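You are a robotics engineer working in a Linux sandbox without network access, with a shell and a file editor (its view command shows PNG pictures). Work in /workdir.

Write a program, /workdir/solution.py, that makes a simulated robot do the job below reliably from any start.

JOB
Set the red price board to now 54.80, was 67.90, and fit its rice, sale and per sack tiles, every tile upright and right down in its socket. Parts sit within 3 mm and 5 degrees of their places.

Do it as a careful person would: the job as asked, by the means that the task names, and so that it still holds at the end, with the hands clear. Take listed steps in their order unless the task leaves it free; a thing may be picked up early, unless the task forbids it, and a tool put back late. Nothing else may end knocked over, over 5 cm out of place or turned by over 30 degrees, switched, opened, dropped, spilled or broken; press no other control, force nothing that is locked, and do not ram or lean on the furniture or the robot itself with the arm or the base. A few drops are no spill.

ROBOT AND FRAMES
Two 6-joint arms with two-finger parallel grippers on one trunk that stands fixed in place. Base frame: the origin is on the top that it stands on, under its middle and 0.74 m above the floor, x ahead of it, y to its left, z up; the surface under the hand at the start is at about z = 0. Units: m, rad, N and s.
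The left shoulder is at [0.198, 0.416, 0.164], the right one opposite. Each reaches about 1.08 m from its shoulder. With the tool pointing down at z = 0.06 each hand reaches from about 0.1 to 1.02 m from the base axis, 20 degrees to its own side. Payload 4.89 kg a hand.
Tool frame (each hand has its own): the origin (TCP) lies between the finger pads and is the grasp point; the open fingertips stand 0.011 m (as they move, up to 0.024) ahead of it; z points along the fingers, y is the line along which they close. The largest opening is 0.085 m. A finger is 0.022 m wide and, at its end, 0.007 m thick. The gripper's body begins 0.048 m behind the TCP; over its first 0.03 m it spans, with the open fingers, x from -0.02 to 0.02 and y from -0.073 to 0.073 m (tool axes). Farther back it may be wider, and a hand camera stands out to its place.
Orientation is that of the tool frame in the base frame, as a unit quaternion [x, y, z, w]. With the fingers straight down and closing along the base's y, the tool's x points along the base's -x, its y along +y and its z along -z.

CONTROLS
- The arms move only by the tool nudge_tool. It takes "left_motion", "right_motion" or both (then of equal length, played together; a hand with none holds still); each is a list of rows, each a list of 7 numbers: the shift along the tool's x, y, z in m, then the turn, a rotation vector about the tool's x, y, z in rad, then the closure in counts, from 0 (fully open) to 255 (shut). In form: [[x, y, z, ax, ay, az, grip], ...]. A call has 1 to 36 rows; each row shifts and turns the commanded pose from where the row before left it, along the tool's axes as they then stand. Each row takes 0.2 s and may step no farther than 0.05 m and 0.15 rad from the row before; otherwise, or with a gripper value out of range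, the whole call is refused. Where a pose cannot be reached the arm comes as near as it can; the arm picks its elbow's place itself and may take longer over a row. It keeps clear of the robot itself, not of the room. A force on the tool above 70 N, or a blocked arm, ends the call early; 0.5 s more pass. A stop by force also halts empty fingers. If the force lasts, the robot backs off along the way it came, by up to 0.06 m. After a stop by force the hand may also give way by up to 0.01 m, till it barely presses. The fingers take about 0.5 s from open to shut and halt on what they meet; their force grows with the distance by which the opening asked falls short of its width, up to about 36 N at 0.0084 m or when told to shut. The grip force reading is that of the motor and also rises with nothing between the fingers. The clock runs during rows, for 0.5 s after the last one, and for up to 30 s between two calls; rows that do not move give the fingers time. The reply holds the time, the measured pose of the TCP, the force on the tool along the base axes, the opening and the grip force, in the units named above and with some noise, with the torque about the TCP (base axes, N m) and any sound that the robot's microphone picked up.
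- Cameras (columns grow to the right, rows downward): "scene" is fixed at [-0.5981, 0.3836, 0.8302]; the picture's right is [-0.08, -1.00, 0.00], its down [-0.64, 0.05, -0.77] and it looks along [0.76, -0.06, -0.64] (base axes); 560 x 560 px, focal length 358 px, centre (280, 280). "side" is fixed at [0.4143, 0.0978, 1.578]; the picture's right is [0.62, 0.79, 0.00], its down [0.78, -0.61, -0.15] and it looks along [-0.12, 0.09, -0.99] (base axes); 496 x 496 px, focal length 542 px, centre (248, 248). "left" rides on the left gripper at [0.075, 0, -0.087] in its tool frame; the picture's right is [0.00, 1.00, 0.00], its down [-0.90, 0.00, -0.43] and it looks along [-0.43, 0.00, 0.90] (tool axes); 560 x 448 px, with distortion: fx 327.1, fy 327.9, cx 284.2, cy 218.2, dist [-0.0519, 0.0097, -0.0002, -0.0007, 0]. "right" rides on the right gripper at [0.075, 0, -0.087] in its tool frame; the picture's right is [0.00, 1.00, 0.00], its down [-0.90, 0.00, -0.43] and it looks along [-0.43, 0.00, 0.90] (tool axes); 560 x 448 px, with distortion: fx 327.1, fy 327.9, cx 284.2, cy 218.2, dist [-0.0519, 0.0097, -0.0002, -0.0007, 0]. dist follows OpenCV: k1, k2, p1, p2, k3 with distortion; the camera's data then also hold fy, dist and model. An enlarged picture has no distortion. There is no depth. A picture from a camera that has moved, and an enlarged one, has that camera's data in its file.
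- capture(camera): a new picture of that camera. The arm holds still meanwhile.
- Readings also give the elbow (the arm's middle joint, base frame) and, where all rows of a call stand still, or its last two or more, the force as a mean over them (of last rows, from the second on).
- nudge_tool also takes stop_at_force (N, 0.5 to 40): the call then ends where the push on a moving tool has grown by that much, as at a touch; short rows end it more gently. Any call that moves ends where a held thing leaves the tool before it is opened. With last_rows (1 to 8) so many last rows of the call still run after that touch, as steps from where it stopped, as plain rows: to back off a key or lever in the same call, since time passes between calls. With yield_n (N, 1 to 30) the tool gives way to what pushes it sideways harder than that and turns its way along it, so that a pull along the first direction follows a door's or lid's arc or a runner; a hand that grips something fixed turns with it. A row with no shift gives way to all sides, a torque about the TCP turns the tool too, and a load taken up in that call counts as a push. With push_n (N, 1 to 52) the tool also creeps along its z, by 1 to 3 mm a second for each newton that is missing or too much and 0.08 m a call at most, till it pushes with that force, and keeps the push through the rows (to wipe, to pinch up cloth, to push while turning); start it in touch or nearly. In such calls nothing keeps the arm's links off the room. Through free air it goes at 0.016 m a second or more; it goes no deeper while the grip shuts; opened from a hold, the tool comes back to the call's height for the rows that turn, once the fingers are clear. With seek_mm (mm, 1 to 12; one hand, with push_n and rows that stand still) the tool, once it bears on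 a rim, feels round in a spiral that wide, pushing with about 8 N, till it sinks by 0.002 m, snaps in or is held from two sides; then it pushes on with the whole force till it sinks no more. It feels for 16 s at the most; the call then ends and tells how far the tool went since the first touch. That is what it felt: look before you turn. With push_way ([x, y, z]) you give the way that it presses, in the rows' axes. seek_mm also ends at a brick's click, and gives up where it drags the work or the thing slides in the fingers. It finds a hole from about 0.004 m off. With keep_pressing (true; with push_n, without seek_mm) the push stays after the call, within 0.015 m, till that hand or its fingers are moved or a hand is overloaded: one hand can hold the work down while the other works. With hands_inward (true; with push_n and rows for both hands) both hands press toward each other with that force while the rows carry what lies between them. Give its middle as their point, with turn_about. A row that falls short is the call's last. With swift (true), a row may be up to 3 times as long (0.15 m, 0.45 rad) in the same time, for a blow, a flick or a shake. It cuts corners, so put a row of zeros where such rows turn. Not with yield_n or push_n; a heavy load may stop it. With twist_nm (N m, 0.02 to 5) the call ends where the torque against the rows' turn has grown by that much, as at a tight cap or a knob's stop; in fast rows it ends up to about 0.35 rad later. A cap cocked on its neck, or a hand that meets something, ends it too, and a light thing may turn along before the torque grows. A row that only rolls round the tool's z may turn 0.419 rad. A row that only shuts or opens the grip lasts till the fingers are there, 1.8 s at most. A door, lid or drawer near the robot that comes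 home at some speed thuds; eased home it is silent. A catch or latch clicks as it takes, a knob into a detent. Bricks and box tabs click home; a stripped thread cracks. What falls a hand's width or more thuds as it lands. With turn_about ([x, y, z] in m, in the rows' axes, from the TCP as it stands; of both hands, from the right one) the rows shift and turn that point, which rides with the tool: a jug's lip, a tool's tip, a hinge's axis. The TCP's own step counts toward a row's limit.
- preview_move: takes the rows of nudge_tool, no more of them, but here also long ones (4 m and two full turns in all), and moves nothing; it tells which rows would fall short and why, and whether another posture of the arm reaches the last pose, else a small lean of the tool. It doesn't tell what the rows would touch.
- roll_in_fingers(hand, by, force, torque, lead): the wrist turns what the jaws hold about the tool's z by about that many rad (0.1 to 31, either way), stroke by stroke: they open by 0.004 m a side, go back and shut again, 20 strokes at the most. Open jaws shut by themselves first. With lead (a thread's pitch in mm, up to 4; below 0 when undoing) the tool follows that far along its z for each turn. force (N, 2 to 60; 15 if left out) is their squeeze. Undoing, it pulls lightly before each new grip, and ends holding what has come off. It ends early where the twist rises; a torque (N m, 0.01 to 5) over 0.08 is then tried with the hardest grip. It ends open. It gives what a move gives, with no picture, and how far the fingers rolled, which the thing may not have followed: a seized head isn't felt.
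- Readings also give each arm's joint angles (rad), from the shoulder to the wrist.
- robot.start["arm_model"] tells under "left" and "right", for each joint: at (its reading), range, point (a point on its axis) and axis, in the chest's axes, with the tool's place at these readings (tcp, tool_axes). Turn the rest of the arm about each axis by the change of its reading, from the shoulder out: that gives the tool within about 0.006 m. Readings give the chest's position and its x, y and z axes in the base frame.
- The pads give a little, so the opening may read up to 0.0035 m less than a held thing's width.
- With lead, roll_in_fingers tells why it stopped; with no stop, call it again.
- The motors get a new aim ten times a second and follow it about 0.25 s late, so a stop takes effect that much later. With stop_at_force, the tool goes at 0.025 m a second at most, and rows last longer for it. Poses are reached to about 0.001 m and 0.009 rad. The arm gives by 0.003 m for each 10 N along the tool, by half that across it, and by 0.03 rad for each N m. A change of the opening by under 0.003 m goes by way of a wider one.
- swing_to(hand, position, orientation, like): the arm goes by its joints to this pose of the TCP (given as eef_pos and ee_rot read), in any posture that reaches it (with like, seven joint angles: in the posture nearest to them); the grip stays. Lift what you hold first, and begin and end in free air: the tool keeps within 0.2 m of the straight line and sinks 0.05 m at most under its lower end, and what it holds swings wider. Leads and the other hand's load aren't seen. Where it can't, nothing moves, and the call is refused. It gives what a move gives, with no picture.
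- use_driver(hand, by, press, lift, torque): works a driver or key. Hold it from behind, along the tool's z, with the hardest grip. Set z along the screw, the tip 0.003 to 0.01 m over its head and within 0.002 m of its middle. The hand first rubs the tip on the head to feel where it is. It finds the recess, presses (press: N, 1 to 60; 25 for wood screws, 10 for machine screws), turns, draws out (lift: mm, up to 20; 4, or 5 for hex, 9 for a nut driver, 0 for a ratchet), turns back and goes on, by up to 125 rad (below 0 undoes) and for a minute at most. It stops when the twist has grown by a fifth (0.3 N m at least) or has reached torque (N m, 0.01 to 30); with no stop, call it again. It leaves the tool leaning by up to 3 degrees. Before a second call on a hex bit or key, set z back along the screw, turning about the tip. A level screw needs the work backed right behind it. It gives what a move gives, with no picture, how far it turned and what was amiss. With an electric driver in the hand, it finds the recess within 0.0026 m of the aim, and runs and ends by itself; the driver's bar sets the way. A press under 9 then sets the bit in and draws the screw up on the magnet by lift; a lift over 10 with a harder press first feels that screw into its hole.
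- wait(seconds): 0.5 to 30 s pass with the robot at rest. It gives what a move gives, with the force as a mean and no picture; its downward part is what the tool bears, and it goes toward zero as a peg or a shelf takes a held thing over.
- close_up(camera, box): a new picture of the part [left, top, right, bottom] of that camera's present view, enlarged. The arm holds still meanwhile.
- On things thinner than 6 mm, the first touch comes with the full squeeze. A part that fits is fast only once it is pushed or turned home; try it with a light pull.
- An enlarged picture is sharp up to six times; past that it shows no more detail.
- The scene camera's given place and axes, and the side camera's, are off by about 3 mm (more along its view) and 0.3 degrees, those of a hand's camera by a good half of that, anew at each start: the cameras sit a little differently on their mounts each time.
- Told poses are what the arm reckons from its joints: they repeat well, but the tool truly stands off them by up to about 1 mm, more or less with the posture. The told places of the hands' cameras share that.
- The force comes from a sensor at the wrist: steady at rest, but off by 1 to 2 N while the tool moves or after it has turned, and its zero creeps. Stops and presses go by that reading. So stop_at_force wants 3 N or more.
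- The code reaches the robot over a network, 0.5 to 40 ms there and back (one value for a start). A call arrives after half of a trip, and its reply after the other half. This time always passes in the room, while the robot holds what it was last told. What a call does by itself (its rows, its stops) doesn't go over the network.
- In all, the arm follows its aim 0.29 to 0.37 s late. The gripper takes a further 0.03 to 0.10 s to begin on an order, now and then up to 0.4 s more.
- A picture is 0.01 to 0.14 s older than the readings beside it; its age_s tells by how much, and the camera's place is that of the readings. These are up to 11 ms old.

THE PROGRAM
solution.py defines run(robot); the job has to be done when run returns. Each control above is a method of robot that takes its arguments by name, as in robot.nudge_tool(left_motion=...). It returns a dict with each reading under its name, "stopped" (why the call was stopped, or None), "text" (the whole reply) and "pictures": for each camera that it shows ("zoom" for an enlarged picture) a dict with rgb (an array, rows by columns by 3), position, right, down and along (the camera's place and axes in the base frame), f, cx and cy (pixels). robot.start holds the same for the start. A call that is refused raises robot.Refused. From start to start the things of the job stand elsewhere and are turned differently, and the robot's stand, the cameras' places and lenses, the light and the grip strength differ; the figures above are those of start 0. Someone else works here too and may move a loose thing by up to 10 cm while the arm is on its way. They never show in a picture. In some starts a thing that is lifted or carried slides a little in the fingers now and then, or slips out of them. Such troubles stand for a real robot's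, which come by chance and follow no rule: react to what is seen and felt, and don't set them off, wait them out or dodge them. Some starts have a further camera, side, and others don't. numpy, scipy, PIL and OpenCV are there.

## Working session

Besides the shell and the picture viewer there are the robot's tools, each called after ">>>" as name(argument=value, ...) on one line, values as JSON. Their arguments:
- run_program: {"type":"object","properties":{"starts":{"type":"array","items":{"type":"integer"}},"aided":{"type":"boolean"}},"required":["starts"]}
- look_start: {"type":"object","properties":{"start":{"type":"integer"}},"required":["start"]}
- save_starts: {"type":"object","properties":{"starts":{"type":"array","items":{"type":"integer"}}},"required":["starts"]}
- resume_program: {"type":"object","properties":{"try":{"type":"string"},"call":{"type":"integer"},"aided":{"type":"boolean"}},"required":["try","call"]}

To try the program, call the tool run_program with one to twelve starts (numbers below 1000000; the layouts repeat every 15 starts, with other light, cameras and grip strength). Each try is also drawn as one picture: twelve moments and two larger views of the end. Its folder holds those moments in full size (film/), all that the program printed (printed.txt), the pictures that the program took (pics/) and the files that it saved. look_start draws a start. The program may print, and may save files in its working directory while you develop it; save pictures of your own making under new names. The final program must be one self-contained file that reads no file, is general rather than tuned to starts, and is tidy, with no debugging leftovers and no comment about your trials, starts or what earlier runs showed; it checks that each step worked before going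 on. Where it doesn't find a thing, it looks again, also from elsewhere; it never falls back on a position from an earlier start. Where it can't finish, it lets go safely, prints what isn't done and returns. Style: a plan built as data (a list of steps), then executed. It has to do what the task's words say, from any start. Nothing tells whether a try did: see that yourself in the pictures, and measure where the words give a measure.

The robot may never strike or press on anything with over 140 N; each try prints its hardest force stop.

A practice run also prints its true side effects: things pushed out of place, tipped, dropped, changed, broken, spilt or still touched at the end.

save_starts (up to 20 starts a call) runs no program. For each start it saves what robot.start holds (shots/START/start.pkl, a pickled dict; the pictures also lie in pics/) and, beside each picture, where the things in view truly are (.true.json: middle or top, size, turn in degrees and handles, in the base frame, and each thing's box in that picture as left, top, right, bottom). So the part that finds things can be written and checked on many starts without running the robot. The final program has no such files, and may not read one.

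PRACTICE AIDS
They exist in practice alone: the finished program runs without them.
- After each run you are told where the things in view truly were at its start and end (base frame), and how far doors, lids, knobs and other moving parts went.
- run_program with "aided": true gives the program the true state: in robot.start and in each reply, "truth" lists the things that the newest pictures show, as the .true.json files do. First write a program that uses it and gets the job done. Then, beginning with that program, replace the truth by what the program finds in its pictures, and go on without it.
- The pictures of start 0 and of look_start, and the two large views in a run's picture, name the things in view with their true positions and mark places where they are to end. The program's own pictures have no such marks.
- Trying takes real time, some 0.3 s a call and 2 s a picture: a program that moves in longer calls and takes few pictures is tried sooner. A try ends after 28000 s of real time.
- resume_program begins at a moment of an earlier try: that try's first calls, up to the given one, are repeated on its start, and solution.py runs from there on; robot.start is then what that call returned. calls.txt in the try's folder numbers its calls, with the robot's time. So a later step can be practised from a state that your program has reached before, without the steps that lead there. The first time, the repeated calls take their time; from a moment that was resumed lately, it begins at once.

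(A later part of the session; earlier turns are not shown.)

```bash
cd /workdir; mkdir -p dev view; cat > dev/montage.py <<'E'
import pickle,numpy as np,cv2,json,sys
def load(s): return pickle.load(open(f'shots/{s}/start.pkl','rb'))
for g in range(0,15,4):
    ims=[]
    for s in range(g,g+4):
        d=load(s); im=d['pictures']['scene']['rgb'].copy()
        im=cv2.resize(im,(800,800)); cv2.putText(im,str(s),(10,40),0,1.2,(255,255,0),2); ims.append(im)
    cv2.imwrite(f'view/scene_{g}.png',np.vstack([np.hstack(ims[:2]),np.hstack(ims[2:])])[:,:,::-1])
for s in range(20):
    d=load(s)
    print(s,list(d['pictures']),d['left_eef_pos'],d['right_eef_pos'],d['chest position'],d['arm_model']['left']['point'][0],d['arm_model']['right']['point'][0], d['pictures']['scene']['position'],d['pictures']['scene']['f'],d['pictures']['left']['f'],d['pictures']['left']['rgb'].shape)
    t=json.load(open(f'shots/{s}/pics/000_scene.true.json'))['things']
    print('   ',[(a['name'],a['centre'][:2],a['yaw']) for a in t])
E
python3 dev/montage.py
```

```text
0 ['scene', 'right', 'left', 'side'] [0.2079, 0.9142, 0.2695] [0.4743, 0.0158, 0.325] [0.0, -0.0001, 0.1641] [0.06, 0.42, 0.0] [0.06, -0.42, 0.0] [-0.5981  0.3836  0.8302] 358.1 327.1 (448, 560, 3)
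    [('large five tile', [0.397, 0.712], -98.0), ('large four tile', [0.4, 0.615], 9.0), ('large eight tile', [0.297, 0.664], 44.0), ('large zero tile', [0.338, 0.798], 150.0), ('small six tile', [0.352, 0.185], -113.0), ('small seven tile', [-0.018, 0.258], 171.0), ('small nine tile', [0.146, 0.009], 31.0), ('small zero tile', [0.117, 0.272], -42.0), ('rice name tile', [0.511, 0.589], 65.0), ('per sack tile', [0.453, 0.086], 172.0), ('round sale tile', [0.471, 0.213], 65.0), ('large three tile', [0.21, 0.78], -100.0), ('long tongue', [0.37, -0.045], -90.0), ('large six tile', [0.21, 0.695], -102.0), ('short tongue', [0.365, -0.13], -90.0), ('small two tile', [0.275, 0.055], -65.0)]
1 ['scene', 'right', 'left', 'side'] [0.3508, 0.8894, 0.3191] [0.386, 0.0444, 0.2998] [-0.0, -0.0001, 0.1641] [0.06, 0.42, 0.0] [0.06, -0.42, 0.0] [-0.5166  0.4333  0.8553] 394.6 327.1 (448, 560, 3)
    [('large five tile', [0.425, 0.63], -64.0), ('large four tile', [0.33, 0.632], -62.0), ('large eight tile', [0.229, 0.6], 141.0), ('large zero tile', [0.311, 0.795], 177.0), ('small six tile', [0.232, 0.144], -81.0), ('small seven tile', [0.14, 0.295], -50.0), ('small nine tile', [0.1, 0.145], -145.0), ('small zero tile', [0.049, 0.239], 143.0), ('rice name tile', [0.525, 0.732], -70.0), ('per sack tile', [0.354, 0.152], -44.0), ('round sale tile', [0.434, 0.178], -180.0), ('long tongue', [0.37, -0.045], -90.0), ('small two tile', [0.275, 0.055], -65.0), ('short tongue', [0.365, -0.13], -90.0), ('small one tile', [0.275, 0.2], -98.0), ('clamp knob', [0.22, -0.09], -90.0)]
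2 ['scene', 'right', 'left', 'side'] [0.3501, 0.8959, 0.2638] [0.4674, 0.0833, 0.3193] [-0.0001, 0.0002, 0.1641] [0.06, 0.42, 0.0] [0.06, -0.42, 0.0] [-1.1539  0.0729  1.1173] 769.3 327.1 (448, 560, 3)
    [('large five tile', [0.313, 0.8], -72.0), ('large four tile', [0.3, 0.701], -124.0), ('large eight tile', [0.122, 0.687], 6.0), ('large zero tile', [0.328, 0.91], 71.0), ('small six tile', [0.262, 0.209], -85.0), ('small seven tile', [0.104, 0.264], 161.0), ('small nine tile', [0.202, 0.193], -109.0), ('small zero tile', [0.159, 0.311], -17.0), ('rice name tile', [0.443, 0.762], 139.0), ('per sack tile', [0.335, 0.248], 131.0), ('round sale tile', [0.434, 0.299], -156.0), ('large three tile', [0.21, 0.88], -100.0), ('large six tile', [0.21, 0.795], -102.0), ('long tongue', [0.37, 0.055], -90.0), ('short tongue', [0.365, -0.03], -90.0), ('small two tile', [0.275, 0.155], -65.0)]
3 ['scene', 'right', 'left', 'side'] [0.3512, 0.8894, 0.2907] [0.4693, 0.0697, 0.2735] [-0.0, -0.0001, 0.1639] [0.06, 0.42, 0.0] [0.06, -0.42, 0.0] [-1.0585  0.2604  1.3245] 769.3 327.1 (448, 560, 3)
    [('large five tile', [0.343, 0.825], -66.0), ('large four tile', [0.347, 0.73], -109.0), ('large eight tile', [0.178, 0.726], -1.0), ('large zero tile', [0.355, 0.911], 28.0), ('small six tile', [0.37, 0.3], -165.0), ('small seven tile', [0.111, 0.294], 144.0), ('small nine tile', [0.183, 0.125], -178.0), ('small zero tile', [0.258, 0.219], -137.0), ('rice name tile', [0.508, 0.827], -175.0), ('per sack tile', [0.458, 0.266], -6.0), ('round sale tile', [0.452, 0.376], 116.0), ('long tongue', [0.37, 0.055], -90.0), ('short tongue', [0.365, -0.03], -90.0), ('large three tile', [0.21, 0.88], -100.0), ('large six tile', [0.21, 0.795], -102.0), ('small two tile', [0.275, 0.155], -65.0)]
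4 ['scene', 'right', 'left', 'side'] [0.351, 0.8895, 0.3432] [0.4732, 0.0291, 0.3074] [0.0002, 0.0001, 0.164] [0.06, 0.42, 0.0] [0.06, -0.42, 0.0] [-0.7251  0.1663  1.0877] 597.5 327.1 (448, 560, 3)
    [('large five tile', [0.321, 0.78], -55.0), ('large four tile', [0.283, 0.7], -175.0), ('large eight tile', [0.136, 0.642], -92.0), ('large zero tile', [0.426, 0.757], -92.0), ('small six tile', [0.261, 0.236], -69.0), ('small seven tile', [0.078, 0.288], 76.0), ('small nine tile', [0.15, 0.111], -40.0), ('small zero tile', [0.156, 0.307], -42.0), ('rice name tile', [0.496, 0.681], 177.0), ('per sack tile', [0.499, 0.312], -122.0), ('round sale tile', [0.38, 0.299], -45.0), ('long tongue', [0.37, 0.055], -90.0), ('short tongue', [0.365, -0.03], -90.0), ('large three tile', [0.21, 0.88], -100.0), ('stand post', [0.455, -0.211], -180.0), ('large six tile', [0.21, 0.795], -102.0)]
5 ['scene', 'right', 'left', 'side'] [0.3507, 0.8877, 0.3592] [0.3859, 0.0465, 0.3087] [-0.0, -0.0, 0.1639] [0.06, 0.42, 0.0] [0.06, -0.42, 0.0] [-0.8849  0.3634  1.5718] 769.3 327.1 (448, 560, 3)
    [('large five tile', [0.281, 0.8], -6.0), ('large four tile', [0.297, 0.699], -110.0), ('large eight tile', [0.144, 0.683], -156.0), ('large zero tile', [0.427, 0.894], -122.0), ('small six tile', [0.387, 0.292], -100.0), ('small seven tile', [0.059, 0.263], 69.0), ('small nine tile', [0.237, 0.097], -73.0), ('small zero tile', [0.174, 0.271], 148.0), ('rice name tile', [0.403, 0.73], 56.0), ('per sack tile', [0.305, 0.245], -89.0), ('round sale tile', [0.473, 0.3], -79.0), ('long tongue', [0.37, 0.055], -90.0), ('short tongue', [0.365, -0.03], -90.0), ('small two tile', [0.275, 0.155], -65.0), ('clamp knob', [0.22, 0.01], -90.0), ('large three tile', [0.21, 0.88], -100.0)]
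6 ['scene', 'right', 'left', 'side'] [0.3495, 0.8996, 0.2899] [0.4716, 0.053, 0.2666] [-0.0001, -0.0001, 0.1642] [0.06, 0.42, 0.0] [0.06, -0.42, 0.0] [-0.9211  0.3144  1.5494] 769.3 327.1 (448, 560, 3)
    [('large five tile', [0.303, 0.72], 149.0), ('large four tile', [0.342, 0.595], 15.0), ('large eight tile', [0.157, 0.623], -175.0), ('large zero tile', [0.321, 0.817], -167.0), ('small six tile', [0.356, 0.18], -70.0), ('small seven tile', [0.133, 0.278], 22.0), ('small nine tile', [0.101, 0.088], 132.0), ('small zero tile', [0.166, 0.163], 89.0), ('rice name tile', [0.442, 0.637], 111.0), ('per sack tile', [0.441, 0.168], -171.0), ('round sale tile', [0.507, 0.349], -21.0), ('long tongue', [0.37, -0.045], -90.0), ('small two tile', [0.275, 0.055], -65.0), ('short tongue', [0.365, -0.13], -90.0), ('large three tile', [0.21, 0.78], -100.0), ('small one tile', [0.275, 0.2], -98.0)]
7 ['scene', 'right', 'left', 'side'] [0.208, 0.9166, 0.2796] [0.4654, 0.093, 0.3426] [0.0, -0.0001, 0.1639] [0.06, 0.42, 0.0] [0.06, -0.42, 0.0] [-0.8375  0.255   1.0017] 563.0 327.1 (448, 560, 3)
    [('large five tile', [0.362, 0.786], -45.0), ('large four tile', [0.335, 0.692], -97.0), ('large eight tile', [0.218, 0.703], -7.0), ('large zero tile', [0.361, 0.941], -82.0), ('small six tile', [0.368, 0.314], -88.0), ('small seven tile', [0.179, 0.27], -139.0), ('small nine tile', [0.136, 0.137], -87.0), ('small zero tile', [0.138, 0.199], -56.0), ('rice name tile', [0.527, 0.815], -53.0), ('per sack tile', [0.437, 0.193], -161.0), ('round sale tile', [0.464, 0.296], 143.0), ('large three tile', [0.21, 0.88], -100.0), ('large six tile', [0.21, 0.795], -102.0), ('long tongue', [0.37, 0.055], -90.0), ('short tongue', [0.365, -0.03], -90.0), ('small two tile', [0.275, 0.155], -65.0)]
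8 ['scene', 'right', 'left', 'side'] [0.2074, 0.9208, 0.3032] [0.3846, 0.0539, 0.3629] [0.0001, 0.0001, 0.1639] [0.06, 0.42, 0.0] [0.06, -0.42, 0.0] [-0.6554  0.582   1.2361] 541.1 327.1 (448, 560, 3)
    [('large five tile', [0.376, 0.678], -85.0), ('large four tile', [0.372, 0.605], 92.0), ('large eight tile', [0.039, 0.633], 28.0), ('large zero tile', [0.389, 0.813], 76.0), ('small six tile', [0.315, 0.118], -108.0), ('small seven tile', [0.089, 0.314], -129.0), ('small nine tile', [0.085, 0.159], 179.0), ('small zero tile', [0.245, 0.12], 110.0), ('rice name tile', [0.461, 0.672], -78.0), ('per sack tile', [0.387, 0.065], -30.0), ('round sale tile', [0.454, 0.2], 121.0), ('large three tile', [0.21, 0.78], -100.0), ('long tongue', [0.37, -0.045], -90.0), ('small two tile', [0.275, 0.055], -65.0), ('large six tile', [0.21, 0.695], -102.0), ('small one tile', [0.275, 0.2], -98.0)]
9 ['scene', 'right', 'left', 'side'] [0.3505, 0.8939, 0.3542] [0.473, 0.0388, 0.2917] [-0.0, -0.0001, 0.1641] [0.06, 0.42, 0.0] [0.06, -0.42, 0.0] [-0.8896  0.3575  1.5178] 769.3 327.1 (448, 560, 3)
    [('large five tile', [0.332, 0.775], 133.0), ('large four tile', [0.243, 0.699], -26.0), ('large eight tile', [0.119, 0.656], 57.0), ('large zero tile', [0.421, 0.854], 43.0), ('small six tile', [0.208, 0.245], -140.0), ('small seven tile', [0.19, 0.313], 14.0), ('small nine tile', [0.1, 0.174], -18.0), ('small zero tile', [0.114, 0.274], 51.0), ('rice name tile', [0.476, 0.684], -138.0), ('per sack tile', [0.412, 0.274], -109.0), ('round sale tile', [0.497, 0.339], -173.0), ('long tongue', [0.37, 0.055], -90.0), ('short tongue', [0.365, -0.03], -90.0), ('small two tile', [0.275, 0.155], -65.0), ('stand post', [0.455, -0.211], -180.0), ('large three tile', [0.21, 0.88], -100.0)]
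10 ['scene', 'right', 'left', 'side'] [0.3472, 0.4879, 0.3362] [0.3847, 0.0536, 0.3496] [-0.0, -0.0001, 0.1641] [0.06, 0.42, 0.0] [0.06, -0.42, 0.0] [-1.16    0.1074  1.2332] 769.3 327.1 (448, 560, 3)
    [('large five tile', [0.326, 0.7], 106.0), ('large four tile', [0.334, 0.636], -90.0), ('large eight tile', [0.253, 0.595], -124.0), ('large zero tile', [0.33, 0.78], -93.0), ('small six tile', [0.29, 0.141], -113.0), ('small seven tile', [0.133, 0.272], -59.0), ('small nine tile', [0.139, 0.048], -147.0), ('small zero tile', [0.146, 0.131], 47.0), ('rice name tile', [0.476, 0.727], 122.0), ('per sack tile', [0.459, 0.214], -101.0), ('round sale tile', [0.36, 0.191], -56.0), ('price board', [0.292, 0.4], -90.0), ('long tongue', [0.37, -0.045], -90.0), ('small two tile', [0.275, 0.055], -65.0), ('small one tile', [0.275, 0.2], -98.0), ('short tongue', [0.365, -0.13], -90.0)]
11 ['scene', 'right', 'left', 'side'] [0.3944, 0.4766, 0.2915] [0.4745, 0.0053, 0.2842] [0.0, 0.0002, 0.164] [0.06, 0.42, 0.0] [0.06, -0.42, 0.0] [-1.1425  0.1659  1.3028] 752.7 327.1 (448, 560, 3)
    [('large five tile', [0.305, 0.733], -75.0), ('large four tile', [0.428, 0.612], -113.0), ('large eight tile', [0.218, 0.612], -151.0), ('large zero tile', [0.363, 0.813], 94.0), ('small six tile', [0.362, 0.209], -120.0), ('small seven tile', [0.147, 0.232], 107.0), ('small nine tile', [0.152, -0.048], 172.0), ('small zero tile', [0.26, 0.132], -155.0), ('rice name tile', [0.562, 0.608], -52.0), ('per sack tile', [0.375, 0.074], -43.0), ('round sale tile', [0.479, 0.23], 0.0), ('price board', [0.292, 0.4], -90.0), ('long tongue', [0.37, -0.045], -90.0), ('short tongue', [0.365, -0.13], -90.0), ('small two tile', [0.275, 0.055], -65.0), ('clamp knob', [0.22, -0.09], -90.0)]
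12 ['scene', 'right', 'left', 'side'] [0.2063, 0.9272, 0.3579] [0.3867, 0.0356, 0.3362] [-0.0002, 0.0002, 0.1641] [0.06, 0.42, 0.0] [0.06, -0.42, 0.0] [-0.5318  0.7369  0.7954] 454.8 327.1 (448, 560, 3)
    [('large five tile', [0.335, 0.723], -93.0), ('large four tile', [0.314, 0.607], 23.0), ('large eight tile', [0.195, 0.605], -107.0), ('large zero tile', [0.364, 0.815], 107.0), ('small six tile', [0.175, 0.204], -95.0), ('small seven tile', [0.11, 0.217], -90.0), ('small nine tile', [0.173, 0.033], 89.0), ('small zero tile', [0.139, 0.121], 166.0), ('rice name tile', [0.436, 0.724], 89.0), ('per sack tile', [0.337, 0.083], 20.0), ('round sale tile', [0.371, 0.19], -4.0), ('long tongue', [0.37, -0.045], -90.0), ('small two tile', [0.275, 0.055], -65.0), ('short tongue', [0.365, -0.13], -90.0), ('large three tile', [0.21, 0.78], -100.0), ('clamp knob', [0.22, -0.09], -90.0)]
13 ['scene', 'right', 'left', 'side'] [0.2071, 0.9247, 0.3228] [0.3887, 0.0006, 0.3459] [-0.0001, 0.0001, 0.164] [0.06, 0.42, 0.0] [0.06, -0.42, 0.0] [-1.2305  0.2704  1.3021] 725.7 327.1 (448, 560, 3)
    [('large five tile', [0.366, 0.729], -149.0), ('large four tile', [0.342, 0.605], 72.0), ('large eight tile', [0.173, 0.611], -41.0), ('large zero tile', [0.386, 0.812], -126.0), ('small six tile', [0.347, 0.177], -98.0), ('small seven tile', [0.123, 0.263], -122.0), ('small nine tile', [0.016, 0.095], 163.0), ('small zero tile', [0.202, 0.196], 136.0), ('rice name tile', [0.498, 0.692], 140.0), ('per sack tile', [0.444, 0.068], 71.0), ('round sale tile', [0.417, 0.196], 119.0), ('long tongue', [0.37, -0.045], -90.0), ('large three tile', [0.21, 0.78], -100.0), ('small two tile', [0.275, 0.055], -65.0), ('short tongue', [0.365, -0.13], -90.0), ('clamp knob', [0.22, -0.09], -90.0)]
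14 ['scene', 'right', 'left', 'side'] [0.2062, 0.9275, 0.3466] [0.3861, 0.0424, 0.3711] [0.0, 0.0001, 0.1641] [0.06, 0.42, 0.0] [0.06, -0.42, 0.0] [-0.5633  0.3068  1.2446] 685.3 327.1 (448, 560, 3)
    [('large five tile', [0.368, 0.78], 92.0), ('large four tile', [0.351, 0.688], -113.0), ('large eight tile', [0.132, 0.713], 38.0), ('large zero tile', [0.303, 0.868], -110.0), ('small six tile', [0.201, 0.312], -140.0), ('small seven tile', [0.123, 0.304], -128.0), ('small nine tile', [0.118, 0.215], 166.0), ('small zero tile', [0.239, 0.216], 38.0), ('rice name tile', [0.464, 0.753], 89.0), ('per sack tile', [0.338, 0.307], -82.0), ('round sale tile', [0.395, 0.279], -6.0), ('large three tile', [0.21, 0.88], -100.0), ('large six tile', [0.21, 0.795], -102.0), ('long tongue', [0.37, 0.055], -90.0), ('short tongue', [0.365, -0.03], -90.0), ('clamp knob', [0.22, 0.01], -90.0)]
15 ['scene', 'right', 'left', 'side'] [0.2066, 0.9225, 0.3292] [0.4745, 0.0078, 0.2981] [0.0, -0.0, 0.1641] [0.06, 0.42, 0.0] [0.06, -0.42, 0.0] [-0.561   0.408   0.8823] 349.7 327.1 (448, 560, 3)
    [('large five tile', [0.397, 0.712], -98.0), ('large four tile', [0.4, 0.615], 9.0), ('large eight tile', [0.297, 0.664], 44.0), ('large zero tile', [0.338, 0.798], 150.0), ('small six tile', [0.352, 0.185], -113.0), ('small seven tile', [-0.018, 0.258], 171.0), ('small nine tile', [0.146, 0.009], 31.0), ('small zero tile', [0.117, 0.272], -42.0), ('rice name tile', [0.511, 0.589], 65.0), ('per sack tile', [0.453, 0.086], 172.0), ('round sale tile', [0.471, 0.213], 65.0), ('long tongue', [0.37, -0.045], -90.0), ('short tongue', [0.365, -0.13], -90.0), ('large three tile', [0.21, 0.78], -100.0), ('small two tile', [0.275, 0.055], -65.0), ('clamp knob', [0.22, -0.09], -90.0)]
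16 ['scene', 'right', 'left', 'side'] [0.3506, 0.8915, 0.2932] [0.4744, 0.0212, 0.2947] [0.0001, -0.0, 0.1641] [0.06, 0.42, 0.0] [0.06, -0.42, 0.0] [-0.8272  0.4693  1.0269] 561.1 327.1 (448, 560, 3)
    [('large five tile', [0.425, 0.63], -64.0), ('large four tile', [0.33, 0.632], -62.0), ('large eight tile', [0.229, 0.6], 141.0), ('large zero tile', [0.311, 0.795], 177.0), ('small six tile', [0.232, 0.144], -81.0), ('small seven tile', [0.14, 0.295], -50.0), ('small nine tile', [0.1, 0.145], -145.0), ('small zero tile', [0.049, 0.239], 143.0), ('rice name tile', [0.525, 0.732], -70.0), ('per sack tile', [0.354, 0.152], -44.0), ('round sale tile', [0.434, 0.178], -180.0), ('long tongue', [0.37, -0.045], -90.0), ('large three tile', [0.21, 0.78], -100.0), ('short tongue', [0.365, -0.13], -90.0), ('small two tile', [0.275, 0.055], -65.0), ('large six tile', [0.21, 0.695], -102.0)]
17 ['scene', 'right', 'left', 'side'] [0.3507, 0.887, 0.3281] [0.3854, 0.0516, 0.3712] [-0.0, 0.0001, 0.1639] [0.06, 0.42, 0.0] [0.06, -0.42, 0.0] [-0.7412  0.5076  1.6044] 769.3 327.1 (448, 560, 3)
    [('large five tile', [0.313, 0.8], -72.0), ('large four tile', [0.3, 0.701], -124.0), ('large eight tile', [0.122, 0.687], 6.0), ('large zero tile', [0.328, 0.91], 71.0), ('small six tile', [0.262, 0.209], -85.0), ('small seven tile', [0.104, 0.264], 161.0), ('small nine tile', [0.202, 0.193], -109.0), ('small zero tile', [0.159, 0.311], -17.0), ('rice name tile', [0.443, 0.762], 139.0), ('per sack tile', [0.335, 0.248], 131.0), ('round sale tile', [0.434, 0.299], -156.0), ('large three tile', [0.21, 0.88], -100.0), ('large six tile', [0.21, 0.795], -102.0), ('long tongue', [0.37, 0.055], -90.0), ('short tongue', [0.365, -0.03], -90.0), ('small two tile', [0.275, 0.155], -65.0)]
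18 ['scene', 'right', 'left', 'side'] [0.3501, 0.8976, 0.3629] [0.4667, 0.0867, 0.2656] [0.0001, -0.0001, 0.1642] [0.06, 0.42, 0.0] [0.06, -0.42, 0.0] [-0.8726  0.1293  1.4949] 769.3 327.1 (448, 560, 3)
    [('large five tile', [0.343, 0.825], -66.0), ('large four tile', [0.347, 0.73], -109.0), ('large eight tile', [0.178, 0.726], -1.0), ('large zero tile', [0.355, 0.911], 28.0), ('small six tile', [0.37, 0.3], -165.0), ('small seven tile', [0.111, 0.294], 144.0), ('small nine tile', [0.183, 0.125], -178.0), ('small zero tile', [0.258, 0.219], -137.0), ('rice name tile', [0.508, 0.827], -175.0), ('per sack tile', [0.458, 0.266], -6.0), ('round sale tile', [0.452, 0.376], 116.0), ('long tongue', [0.37, 0.055], -90.0), ('short tongue', [0.365, -0.03], -90.0), ('small two tile', [0.275, 0.155], -65.0), ('clamp knob', [0.22, 0.01], -90.0), ('large three tile', [0.21, 0.88], -100.0)]
19 ['scene', 'right', 'left', 'side'] [0.3492, 0.9011, 0.3327] [0.4721, 0.0444, 0.2741] [-0.0001, -0.0, 0.1641] [0.06, 0.42, 0.0] [0.06, -0.42, 0.0] [-0.893   0.5076  1.5143] 706.2 327.1 (448, 560, 3)
    [('large five tile', [0.321, 0.78], -55.0), ('large four tile', [0.283, 0.7], -175.0), ('large eight tile', [0.136, 0.642], -92.0), ('large zero tile', [0.426, 0.757], -92.0), ('small six tile', [0.261, 0.236], -69.0), ('small seven tile', [0.078, 0.288], 76.0), ('small nine tile', [0.15, 0.111], -40.0), ('small zero tile', [0.156, 0.307], -42.0), ('rice name tile', [0.496, 0.681], 177.0), ('per sack tile', [0.499, 0.312], -122.0), ('round sale tile', [0.38, 0.299], -45.0), ('long tongue', [0.37, 0.055], -90.0), ('short tongue', [0.365, -0.03], -90.0), ('small two tile', [0.275, 0.155], -65.0), ('large three tile', [0.21, 0.88], -100.0), ('stand post', [0.455, -0.211], -180.0)]
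```

View /workdir/view/scene_0.png

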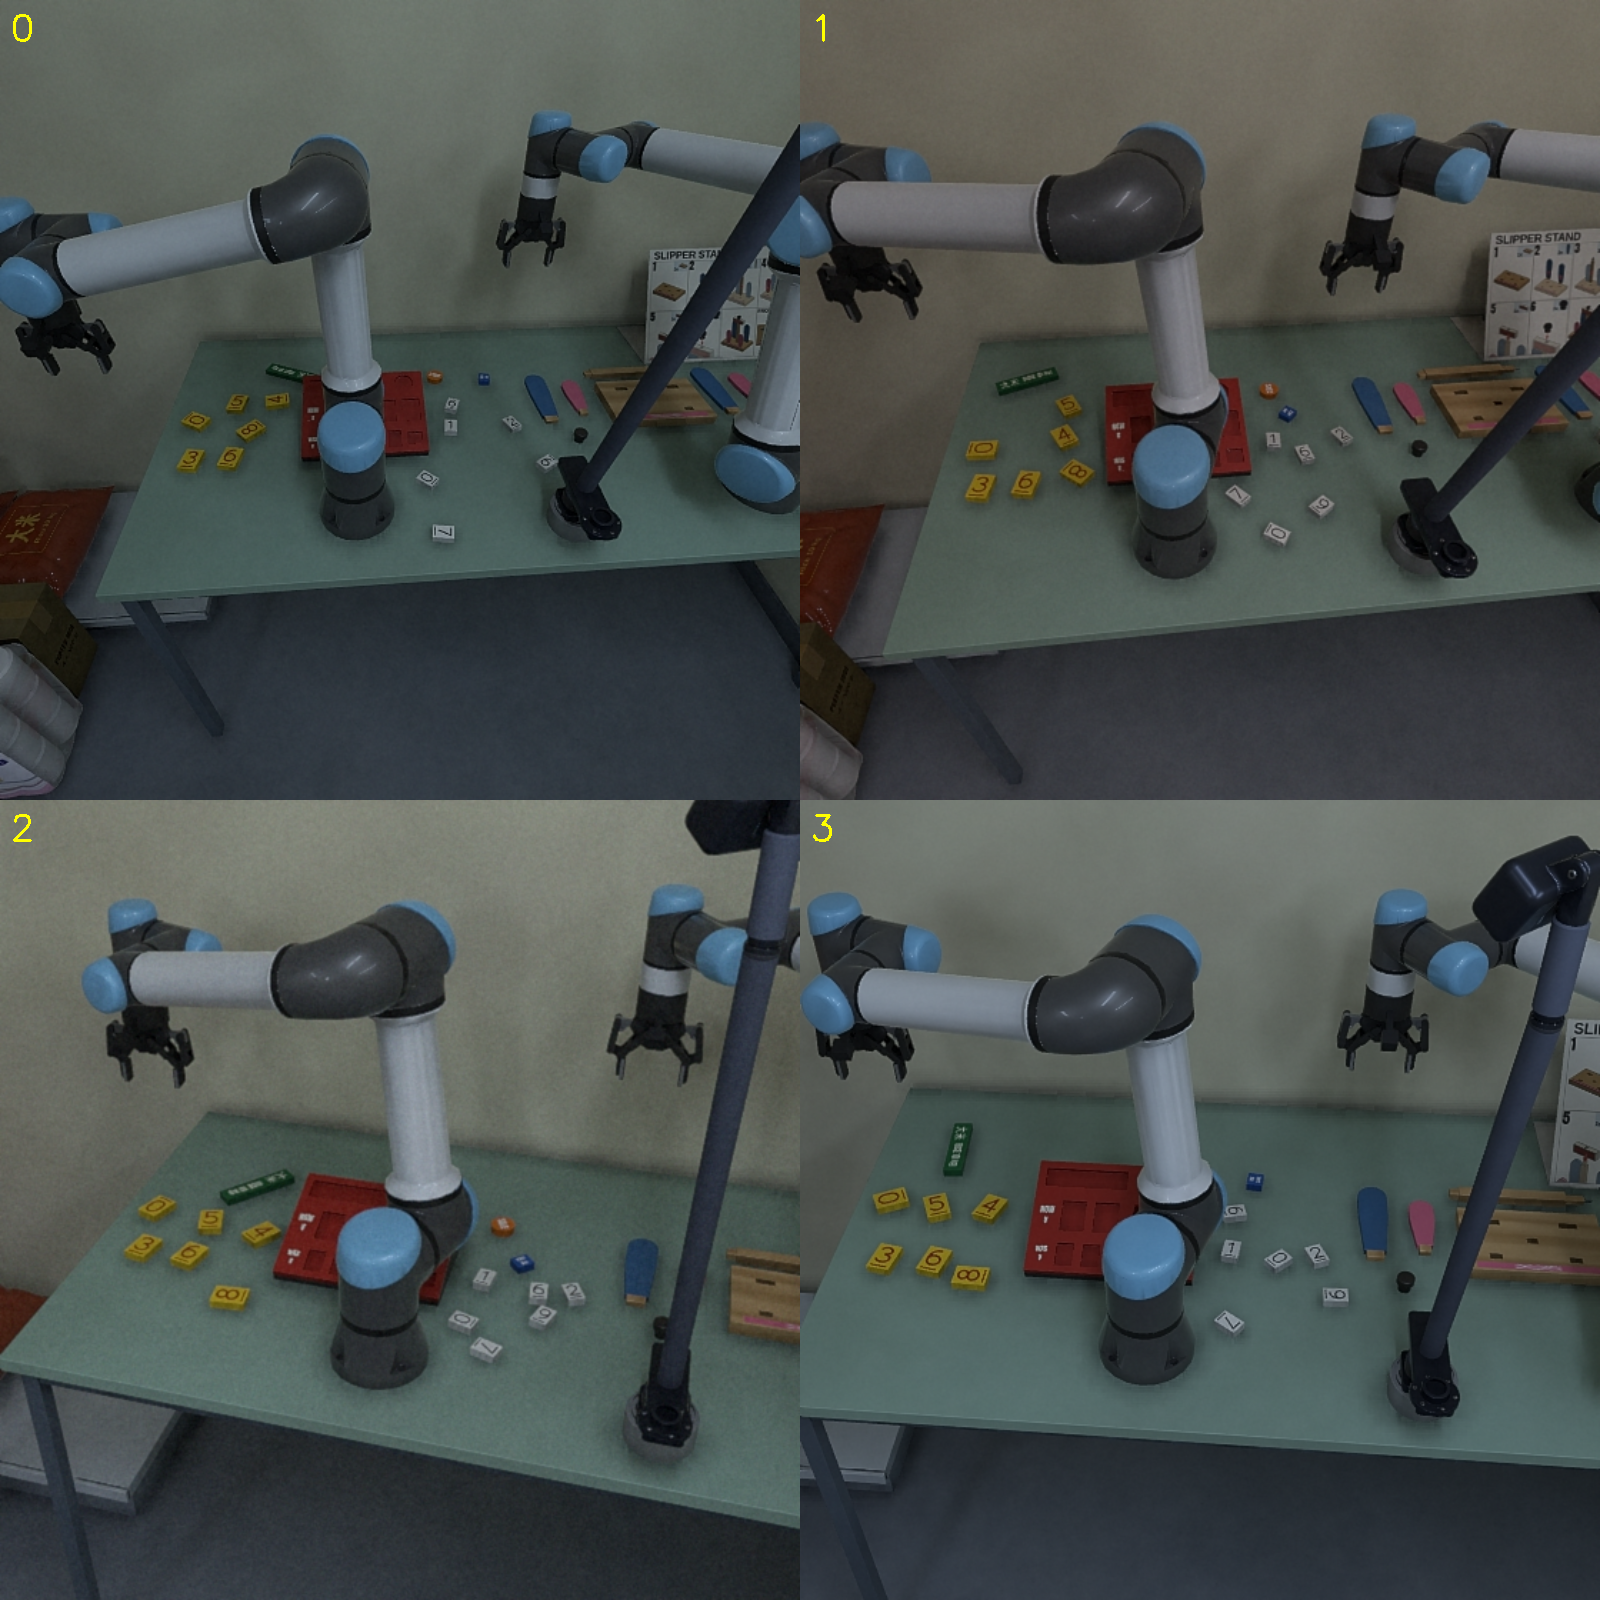

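>>> look_start(start=10)

```text
time: 0.0
left_eef_pos: [0.3472, 0.4879, 0.3362]
left_ee_rot: [0.0, 1.0, 0.001, 0.001]
left_contact_force: [0.0, 0.0, 0.0]
left_torque: [0.0, 0.0, 0.0]
left_finger_gap: 0.0853
left_gripper_force: 0.0
left_joint angles: [-0.703, -0.562, 0.0, 1.993, 1.435, 1.571, -0.703]
left_elbow: [-0.1079, 0.2682, 0.5239]
right_eef_pos: [0.3847, 0.0536, 0.3496]
right_ee_rot: [0.0, 1.0, 0.001, 0.001]
right_contact_force: [0.0, 0.0, 0.0]
right_torque: [0.0, 0.0, 0.0]
right_finger_gap: 0.0853
right_gripper_force: 0.0
right_joint angles: [0.735, 0.155, 0.0, 1.395, 1.553, 1.571, 0.733]
right_elbow: [0.104, -0.371, 0.584]
chest position: [-0.0, -0.0001, 0.1641]
chest axes: [[1.0, 0.0, 0.0], [0.0, 1.0, 0.0], [0.0, 0.0, 1.0]]
pictures: runs/002_start10/pics/000_scene.png, runs/002_start10/pics/000_right.png, runs/002_start10/pics/000_left.png, runs/002_start10/pics/000_side.png
```

```bash
cd /workdir; python3 -c "
import json
for s in (10,11):
  for c in ('scene','left','side','right'):
    for t in json.load(open(f'shots/{s}/pics/000_{c}.true.json'))['things']:
        if 'board' in t['name']: print(c,t)
"
```

```text
scene {'name': 'price board', 'centre': [0.292, 0.4, 0.047], 'size': [0.28, 0.201, 0.094], 'yaw': -90.0, 'tilt': 0, 'foot_top_z': [0.0, 0.094], 'box': [162, 268, 283, 354]}
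left {'name': 'price board', 'centre': [0.292, 0.4, 0.047], 'size': [0.28, 0.201, 0.094], 'yaw': -90.0, 'tilt': 0, 'foot_top_z': [0.0, 0.094], 'box': [63, -17, 334, 187]}
side {'name': 'price board', 'centre': [0.292, 0.4, 0.047], 'size': [0.28, 0.201, 0.094], 'yaw': -90.0, 'tilt': 0, 'foot_top_z': [0.0, 0.094], 'box': [188, 230, 323, 350]}
right {'name': 'price board', 'centre': [0.292, 0.4, 0.047], 'size': [0.28, 0.201, 0.094], 'yaw': -90.0, 'tilt': 0, 'foot_top_z': [0.0, 0.094], 'box': [435, -18, 578, 149]}
scene {'name': 'price board', 'centre': [0.292, 0.4, 0.047], 'size': [0.28, 0.201, 0.094], 'yaw': -90.0, 'tilt': 0, 'foot_top_z': [0.0, 0.094], 'box': [151, 261, 266, 341]}
left {'name': 'price board', 'centre': [0.292, 0.4, 0.047], 'size': [0.28, 0.201, 0.094], 'yaw': -90.0, 'tilt': 0, 'foot_top_z': [0.0, 0.094], 'box': [30, -20, 359, 152]}
side {'name': 'price board', 'centre': [0.292, 0.4, 0.047], 'size': [0.28, 0.201, 0.094], 'yaw': -90.0, 'tilt': 0, 'foot_top_z': [0.0, 0.094], 'box': [203, 230, 316, 335]}
right {'name': 'price board', 'centre': [0.292, 0.4, 0.047], 'size': [0.28, 0.201, 0.094], 'yaw': -90.0, 'tilt': 0, 'foot_top_z': [0.0, 0.094], 'box': [523, -15, 576, 60]}
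```

```bash
cd /workdir; python3 -c "
import cv2,numpy as np
a=[cv2.imread(f'runs/002_start10/pics/000_{c}.png') for c in ('scene','side','left')]
a.append(cv2.imread('shots/10/pics/000_left.png'))
a=[cv2.resize(x,(800,int(800*x.shape[0]/x.shape[1])),interpolation=cv2.INTER_CUBIC) for x in a]
cv2.imwrite('view/a.png',np.vstack([np.hstack(a[:2]),np.hstack(a[2:])]))
"
```

```text
(no output)
```

View /workdir/view/a.png

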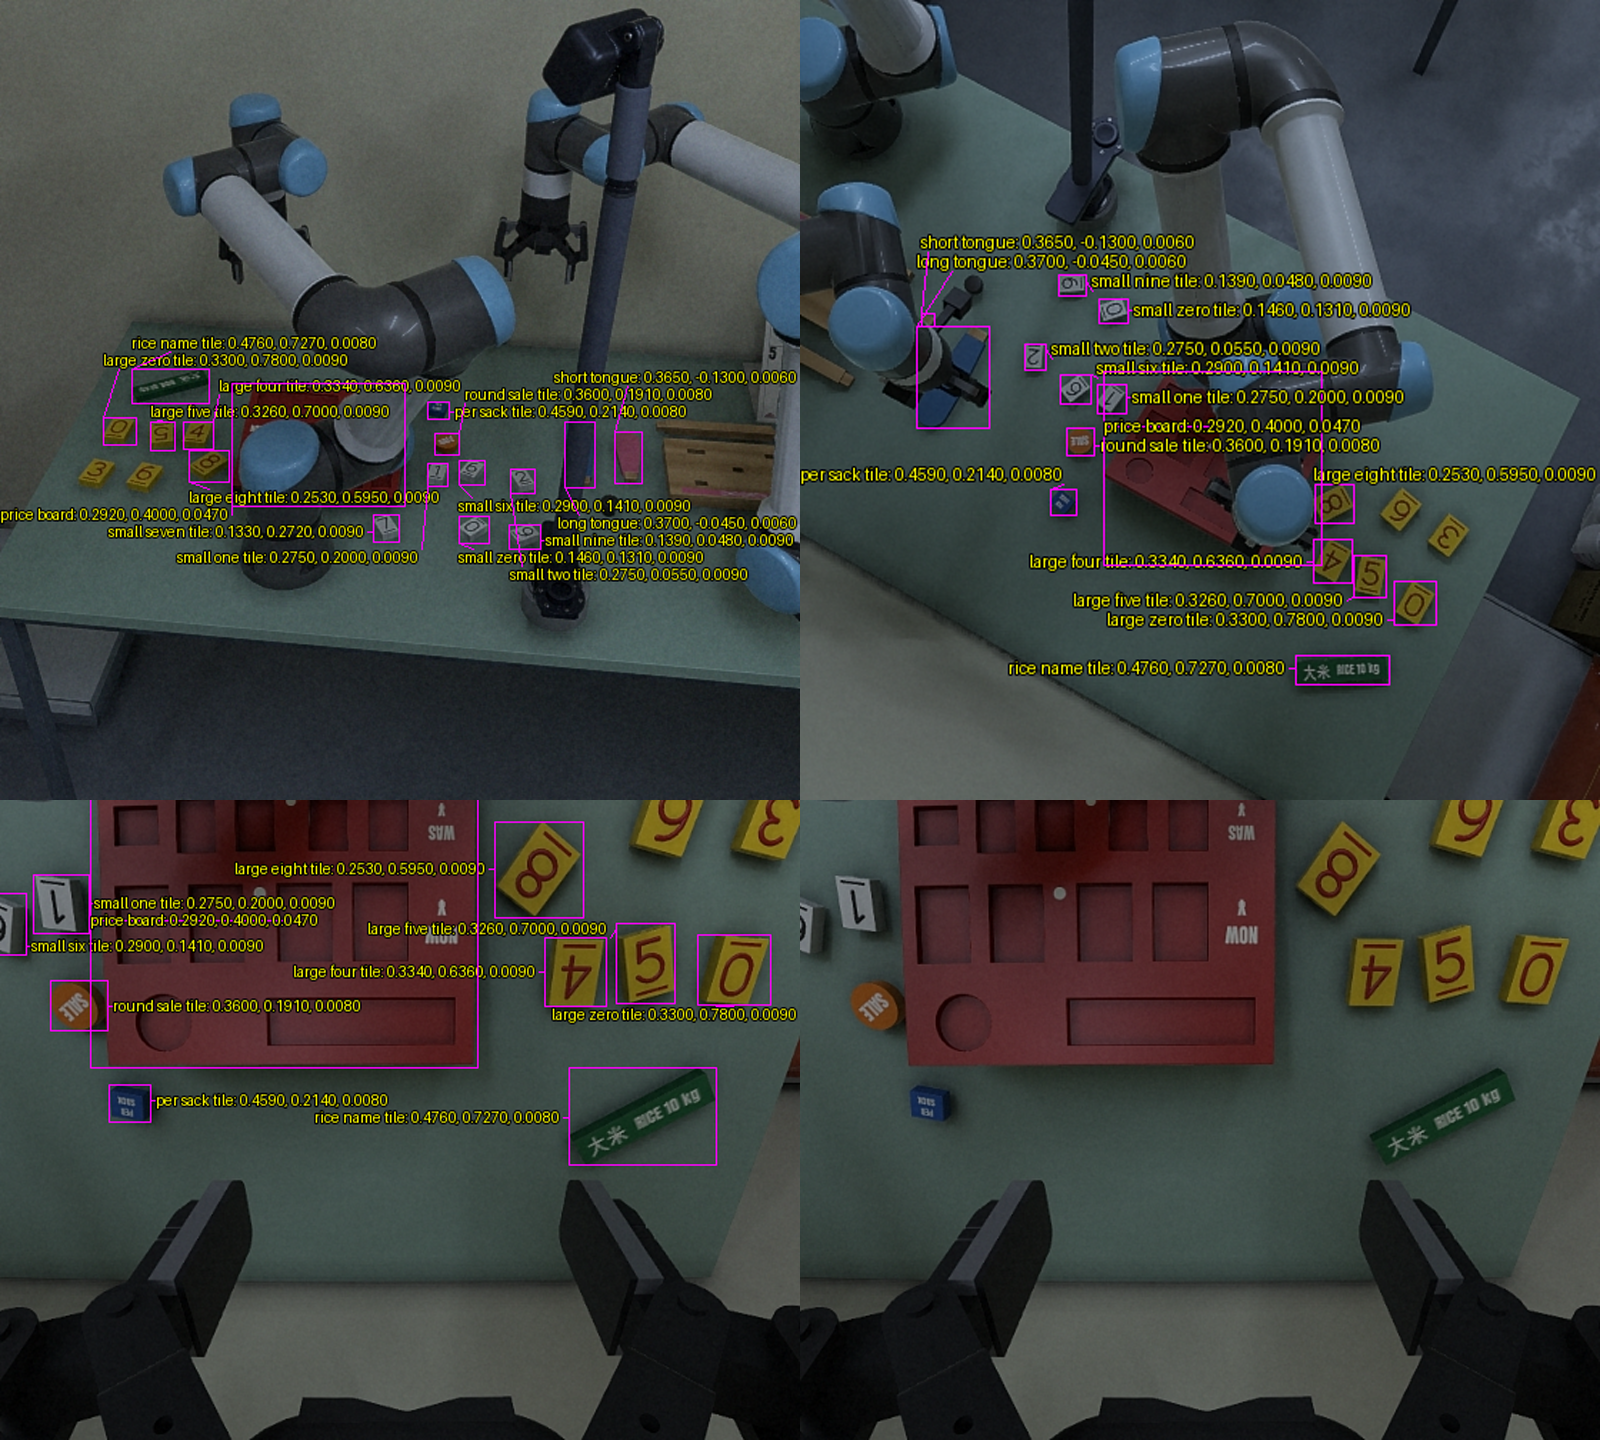

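```bash
cd /workdir; cat > dev/explib.py <<'E'
import numpy as np, cv2, pickle, os, time
from scipy.spatial.transform import Rotation as Rot
def down(yaw, tilt=0.0):
    """tool x points along heading yaw"""
    x=np.array([np.cos(yaw),np.sin(yaw),0]); z=np.array([0,0,-1.0])
    return np.column_stack([x,np.cross(z,x),z])
class X:
    def __init__(s,robot):
        s.r=robot; s.last=robot.start; s.grip={'left':0,'right':0}; s.n=0
    def pose(s,h):
        return np.array(s.last[h+'_eef_pos']),Rot.from_quat(s.last[h+'_ee_rot']).as_matrix()
    def rows(s,h,p,R,step=0.045,turn=0.14,frm=None):
        p0,R0=frm or s.pose(h); p=np.array(p)
        rv=Rot.from_matrix(R0.T@R).as_rotvec()
        n=int(max(1,np.ceil(np.linalg.norm(p-p0)/step),np.ceil(np.linalg.norm(rv)/turn)))
        out=[];Rc=R0
        for i in range(n):
            out.append([*map(float,Rc.T@(p-p0)/n),*map(float,rv/n),s.grip[h]]); Rc=Rc@Rot.from_rotvec(rv/n).as_matrix()
        return out
    def nudge(s,h,rows,**k):
        s.last=s.r.nudge_tool(**{h+'_motion':rows},**k); return s.last
    def move(s,h,p,R=None,step=0.045,**k):
        if R is None: R=s.pose(h)[1]
        rows=s.rows(h,p,R,step)
        for i in range(0,len(rows),36): s.nudge(h,rows[i:i+36],**k)
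        p1,R1=s.pose(h)
        print('move',h,np.round(p,4),'err mm',np.round((p1-p)*1e3,2),'rot',np.round(Rot.from_matrix(R1@R.T).as_rotvec(),4),s.last['stopped'],'t',s.last['time'],'q',s.last[h+'_joint angles'])
        return s.last
    def save(s,name,rep):
        pickle.dump(rep,open(name+'.pkl','wb'))
E
cat > dev/e1.py <<'E'
def run(robot):
    x=X(robot); print(os.getcwd(), os.path.exists('/workdir/dev/explib.py'))
    print([a for a in dir(robot) if not a.startswith('_')])
    print(robot.start.get('truth'))
    r=x.move('left',[0.33,0.42,0.30],down(np.pi)); print(r['text']); print(list(r), list(r['pictures']))
    k=0
    for p,yaw in (([0.27,0.42,0.30],np.pi),([0.33,0.40,0.22],np.pi),([0.33,0.40,0.22],np.pi/2),([0.33,0.40,0.22],0.2)):
        r=x.move('left',p,down(yaw)); print(r['text'][:300])
        r=robot.capture(camera='left'); x.save(f'c{k}',r); 
        if k==0: print(r['text'])
        r=robot.close_up(camera='left',box=[100,0,460,288]); x.save(f'z{k}',r); k+=1
        print(r['text'] if k==1 else '',{a:(b if a!='rgb' else b.shape) for a,b in r['pictures']['zoom'].items()})
    p,R=x.pose('left')
    r=robot.preview_move(left_motion=x.rows('left',[0.2,0.42,0.05],down(0.2)));print(r)
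    r=robot.preview_move(right_motion=x.rows('right',[0.23,0.6,0.1],down(np.pi)));print(r)
    print(x.last.get('truth'))
E
cat dev/explib.py dev/e1.py > solution.py
```

```text
(no output)
```

>>> run_program(starts=[10], aided=true)

```text
start 10: the program ran to its end; ended at 9 s after 15 calls; force stops 0; side effects: none; picture: runs/003_start10/film.png
truly, at the start (base frame, m): large five tile middle [0.326, 0.7, 0.009], turned 106.0 degrees; large four tile middle [0.334, 0.636, 0.009], turned -90.0 degrees; large eight tile middle [0.253, 0.595, 0.009], turned -124.0 degrees; large zero tile middle [0.33, 0.78, 0.009], turned -93.0 degrees; small six tile middle [0.29, 0.141, 0.009], turned -113.0 degrees; small seven tile middle [0.133, 0.272, 0.009], turned -59.0 degrees; small nine tile middle [0.139, 0.048, 0.009], turned -147.0 degrees; small zero tile middle [0.146, 0.131, 0.009], turned 47.0 degrees; rice name tile middle [0.476, 0.727, 0.008], turned 122.0 degrees; per sack tile middle [0.459, 0.214, 0.008], turned -101.0 degrees; round sale tile middle [0.36, 0.191, 0.008], turned -56.0 degrees; price board middle [0.292, 0.4, 0.047], turned -90.0 degrees; long tongue middle [0.37, -0.045, 0.006], turned -90.0 degrees; small two tile middle [0.275, 0.055, 0.009], turned -65.0 degrees; small one tile middle [0.275, 0.2, 0.009], turned -98.0 degrees; short tongue middle [0.365, -0.13, 0.006], turned -90.0 degrees
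truly, at the end (base frame, m): large five tile middle [0.326, 0.7, 0.009], turned 106.0 degrees; large four tile middle [0.334, 0.636, 0.009], turned -90.0 degrees; large eight tile middle [0.253, 0.595, 0.009], turned -124.0 degrees; large zero tile middle [0.33, 0.78, 0.009], turned -93.0 degrees; small six tile middle [0.29, 0.141, 0.009], turned -113.0 degrees; small seven tile middle [0.133, 0.272, 0.009], turned -59.0 degrees; small nine tile middle [0.139, 0.048, 0.009], turned -147.0 degrees; small zero tile middle [0.146, 0.131, 0.009], turned 47.0 degrees; rice name tile middle [0.476, 0.727, 0.008], turned 122.0 degrees; per sack tile middle [0.459, 0.214, 0.008], turned -101.0 degrees; round sale tile middle [0.36, 0.191, 0.008], turned -56.0 degrees; price board middle [0.292, 0.4, 0.047], turned -90.0 degrees; small one tile middle [0.275, 0.2, 0.009], turned -98.0 degrees; long tongue middle [0.37, -0.045, 0.006], turned -90.0 degrees; small two tile middle [0.275, 0.055, 0.009], turned -65.0 degrees; large six tile middle [0.21, 0.695, 0.009], turned -102.0 degrees
: 0, 'foot_top_z': [0.0, 0.018]}, {'name': 'large six tile', 'centre': [0.21, 0.695, 0.009], 'size': [0.04, 0.056, 0.019], 'yaw': -102.0, 'tilt': 0, 'foot_top_z': [0.0, 0.019]}], 'pictures': {}}
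[{'name': 'large five tile', 'centre': [0.326, 0.7, 0.009], 'size': [0.04, 0.056, 0.019], 'yaw': 106.0, 'tilt': 0, 'foot_top_z': [0.0, 0.019]}, {'name': 'large four tile', 'centre': [0.334, 0.636, 0.009], 'size': [0.04, 0.056, 0.019], 'yaw': -90.0, 'tilt': 0, 'foot_top_z': [0.0, 0.019]}, {'name': 'large eight tile', 'centre': [0.253, 0.595, 0.009], 'size': [0.04, 0.056, 0.019], 'yaw': -124.0, 'tilt': 0, 'foot_top_z': [0.0, 0.019]}, {'name': 'large zero tile', 'centre': [0.33, 0.78, 0.009], 'size': [0.04, 0.056, 0.019], 'yaw': -93.0, 'tilt': 0, 'foot_top_z': [0.0, 0.019]}, {'name': 'small six tile', 'centre': [0.29, 0.141, 0.009], 'size': [0.028, 0.04, 0.018], 'yaw': -113.0, 'tilt': 0, 'foot_top_z': [0.0, 0.018]}, {'name': 'small seven tile', 'centre': [0.133, 0.272, 0.009], 'size': [0.028, 0.04, 0.018], 'yaw': -59.0, 'tilt': 0, 'foot_top_z': [0.0, 0.018]}, {'name': 'small nine tile', 'centre': [0.139, 0.048, 0.009], 'size': [0.028, 0.04, 0.018], 'yaw': -147.0, 'tilt': 0, 'foot_top_z': [0.0, 0.018]}, {'name': 'small zero tile', 'centre': [0.146, 0.131, 0.009], 'size': [0.028, 0.04, 0.018], 'yaw': 47.0, 'tilt': 0, 'foot_top_z': [0.0, 0.018]}, {'name': 'rice name tile', 'centre': [0.476, 0.727, 0.008], 'size': [0.14, 0.034, 0.016], 'yaw': 122.0, 'tilt': 0, 'foot_top_z': [0.0, 0.016]}, {'name': 'per sack tile', 'centre': [0.459, 0.214, 0.008], 'size': [0.032, 0.028, 0.016], 'yaw': -101.0, 'tilt': 0, 'foot_top_z': [0.0, 0.016]}, {'name': 'round sale tile', 'centre': [0.36, 0.191, 0.008], 'size': [0.042, 0.042, 0.016], 'yaw': -56.0, 'tilt': 0, 'foot_top_z': [0.0, 0.016]}, {'name': 'price board', 'centre': [0.292, 0.4, 0.047], 'size': [0.28, 0.201, 0.094], 'yaw': -90.0, 'tilt': 0, 'foot_top_z': [0.0, 0.094]}, {'name': 'small one tile', 'centre': [0.275, 0.2, 0.009], 'size': [0.028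, 0.04, 0.018], 'yaw': -98.0, 'tilt': 0, 'foot_top_z': [0.0, 0.018]}, {'name': 'long tongue', 'centre': [0.37, -0.045, 0.006], 'size': [0.052, 0.012, 0.181], 'yaw': -90.0, 'tilt': 90, 'foot_top_z': [0.0, 0.012]}, {'name': 'small two tile', 'centre': [0.275, 0.055, 0.009], 'size': [0.028, 0.04, 0.018], 'yaw': -65.0, 'tilt': 0, 'foot_top_z': [0.0, 0.018]}, {'name': 'large six tile', 'centre': [0.21, 0.695, 0.009], 'size': [0.04, 0.056, 0.019], 'yaw': -102.0, 'tilt': 0, 'foot_top_z': [0.0, 0.019]}]
```

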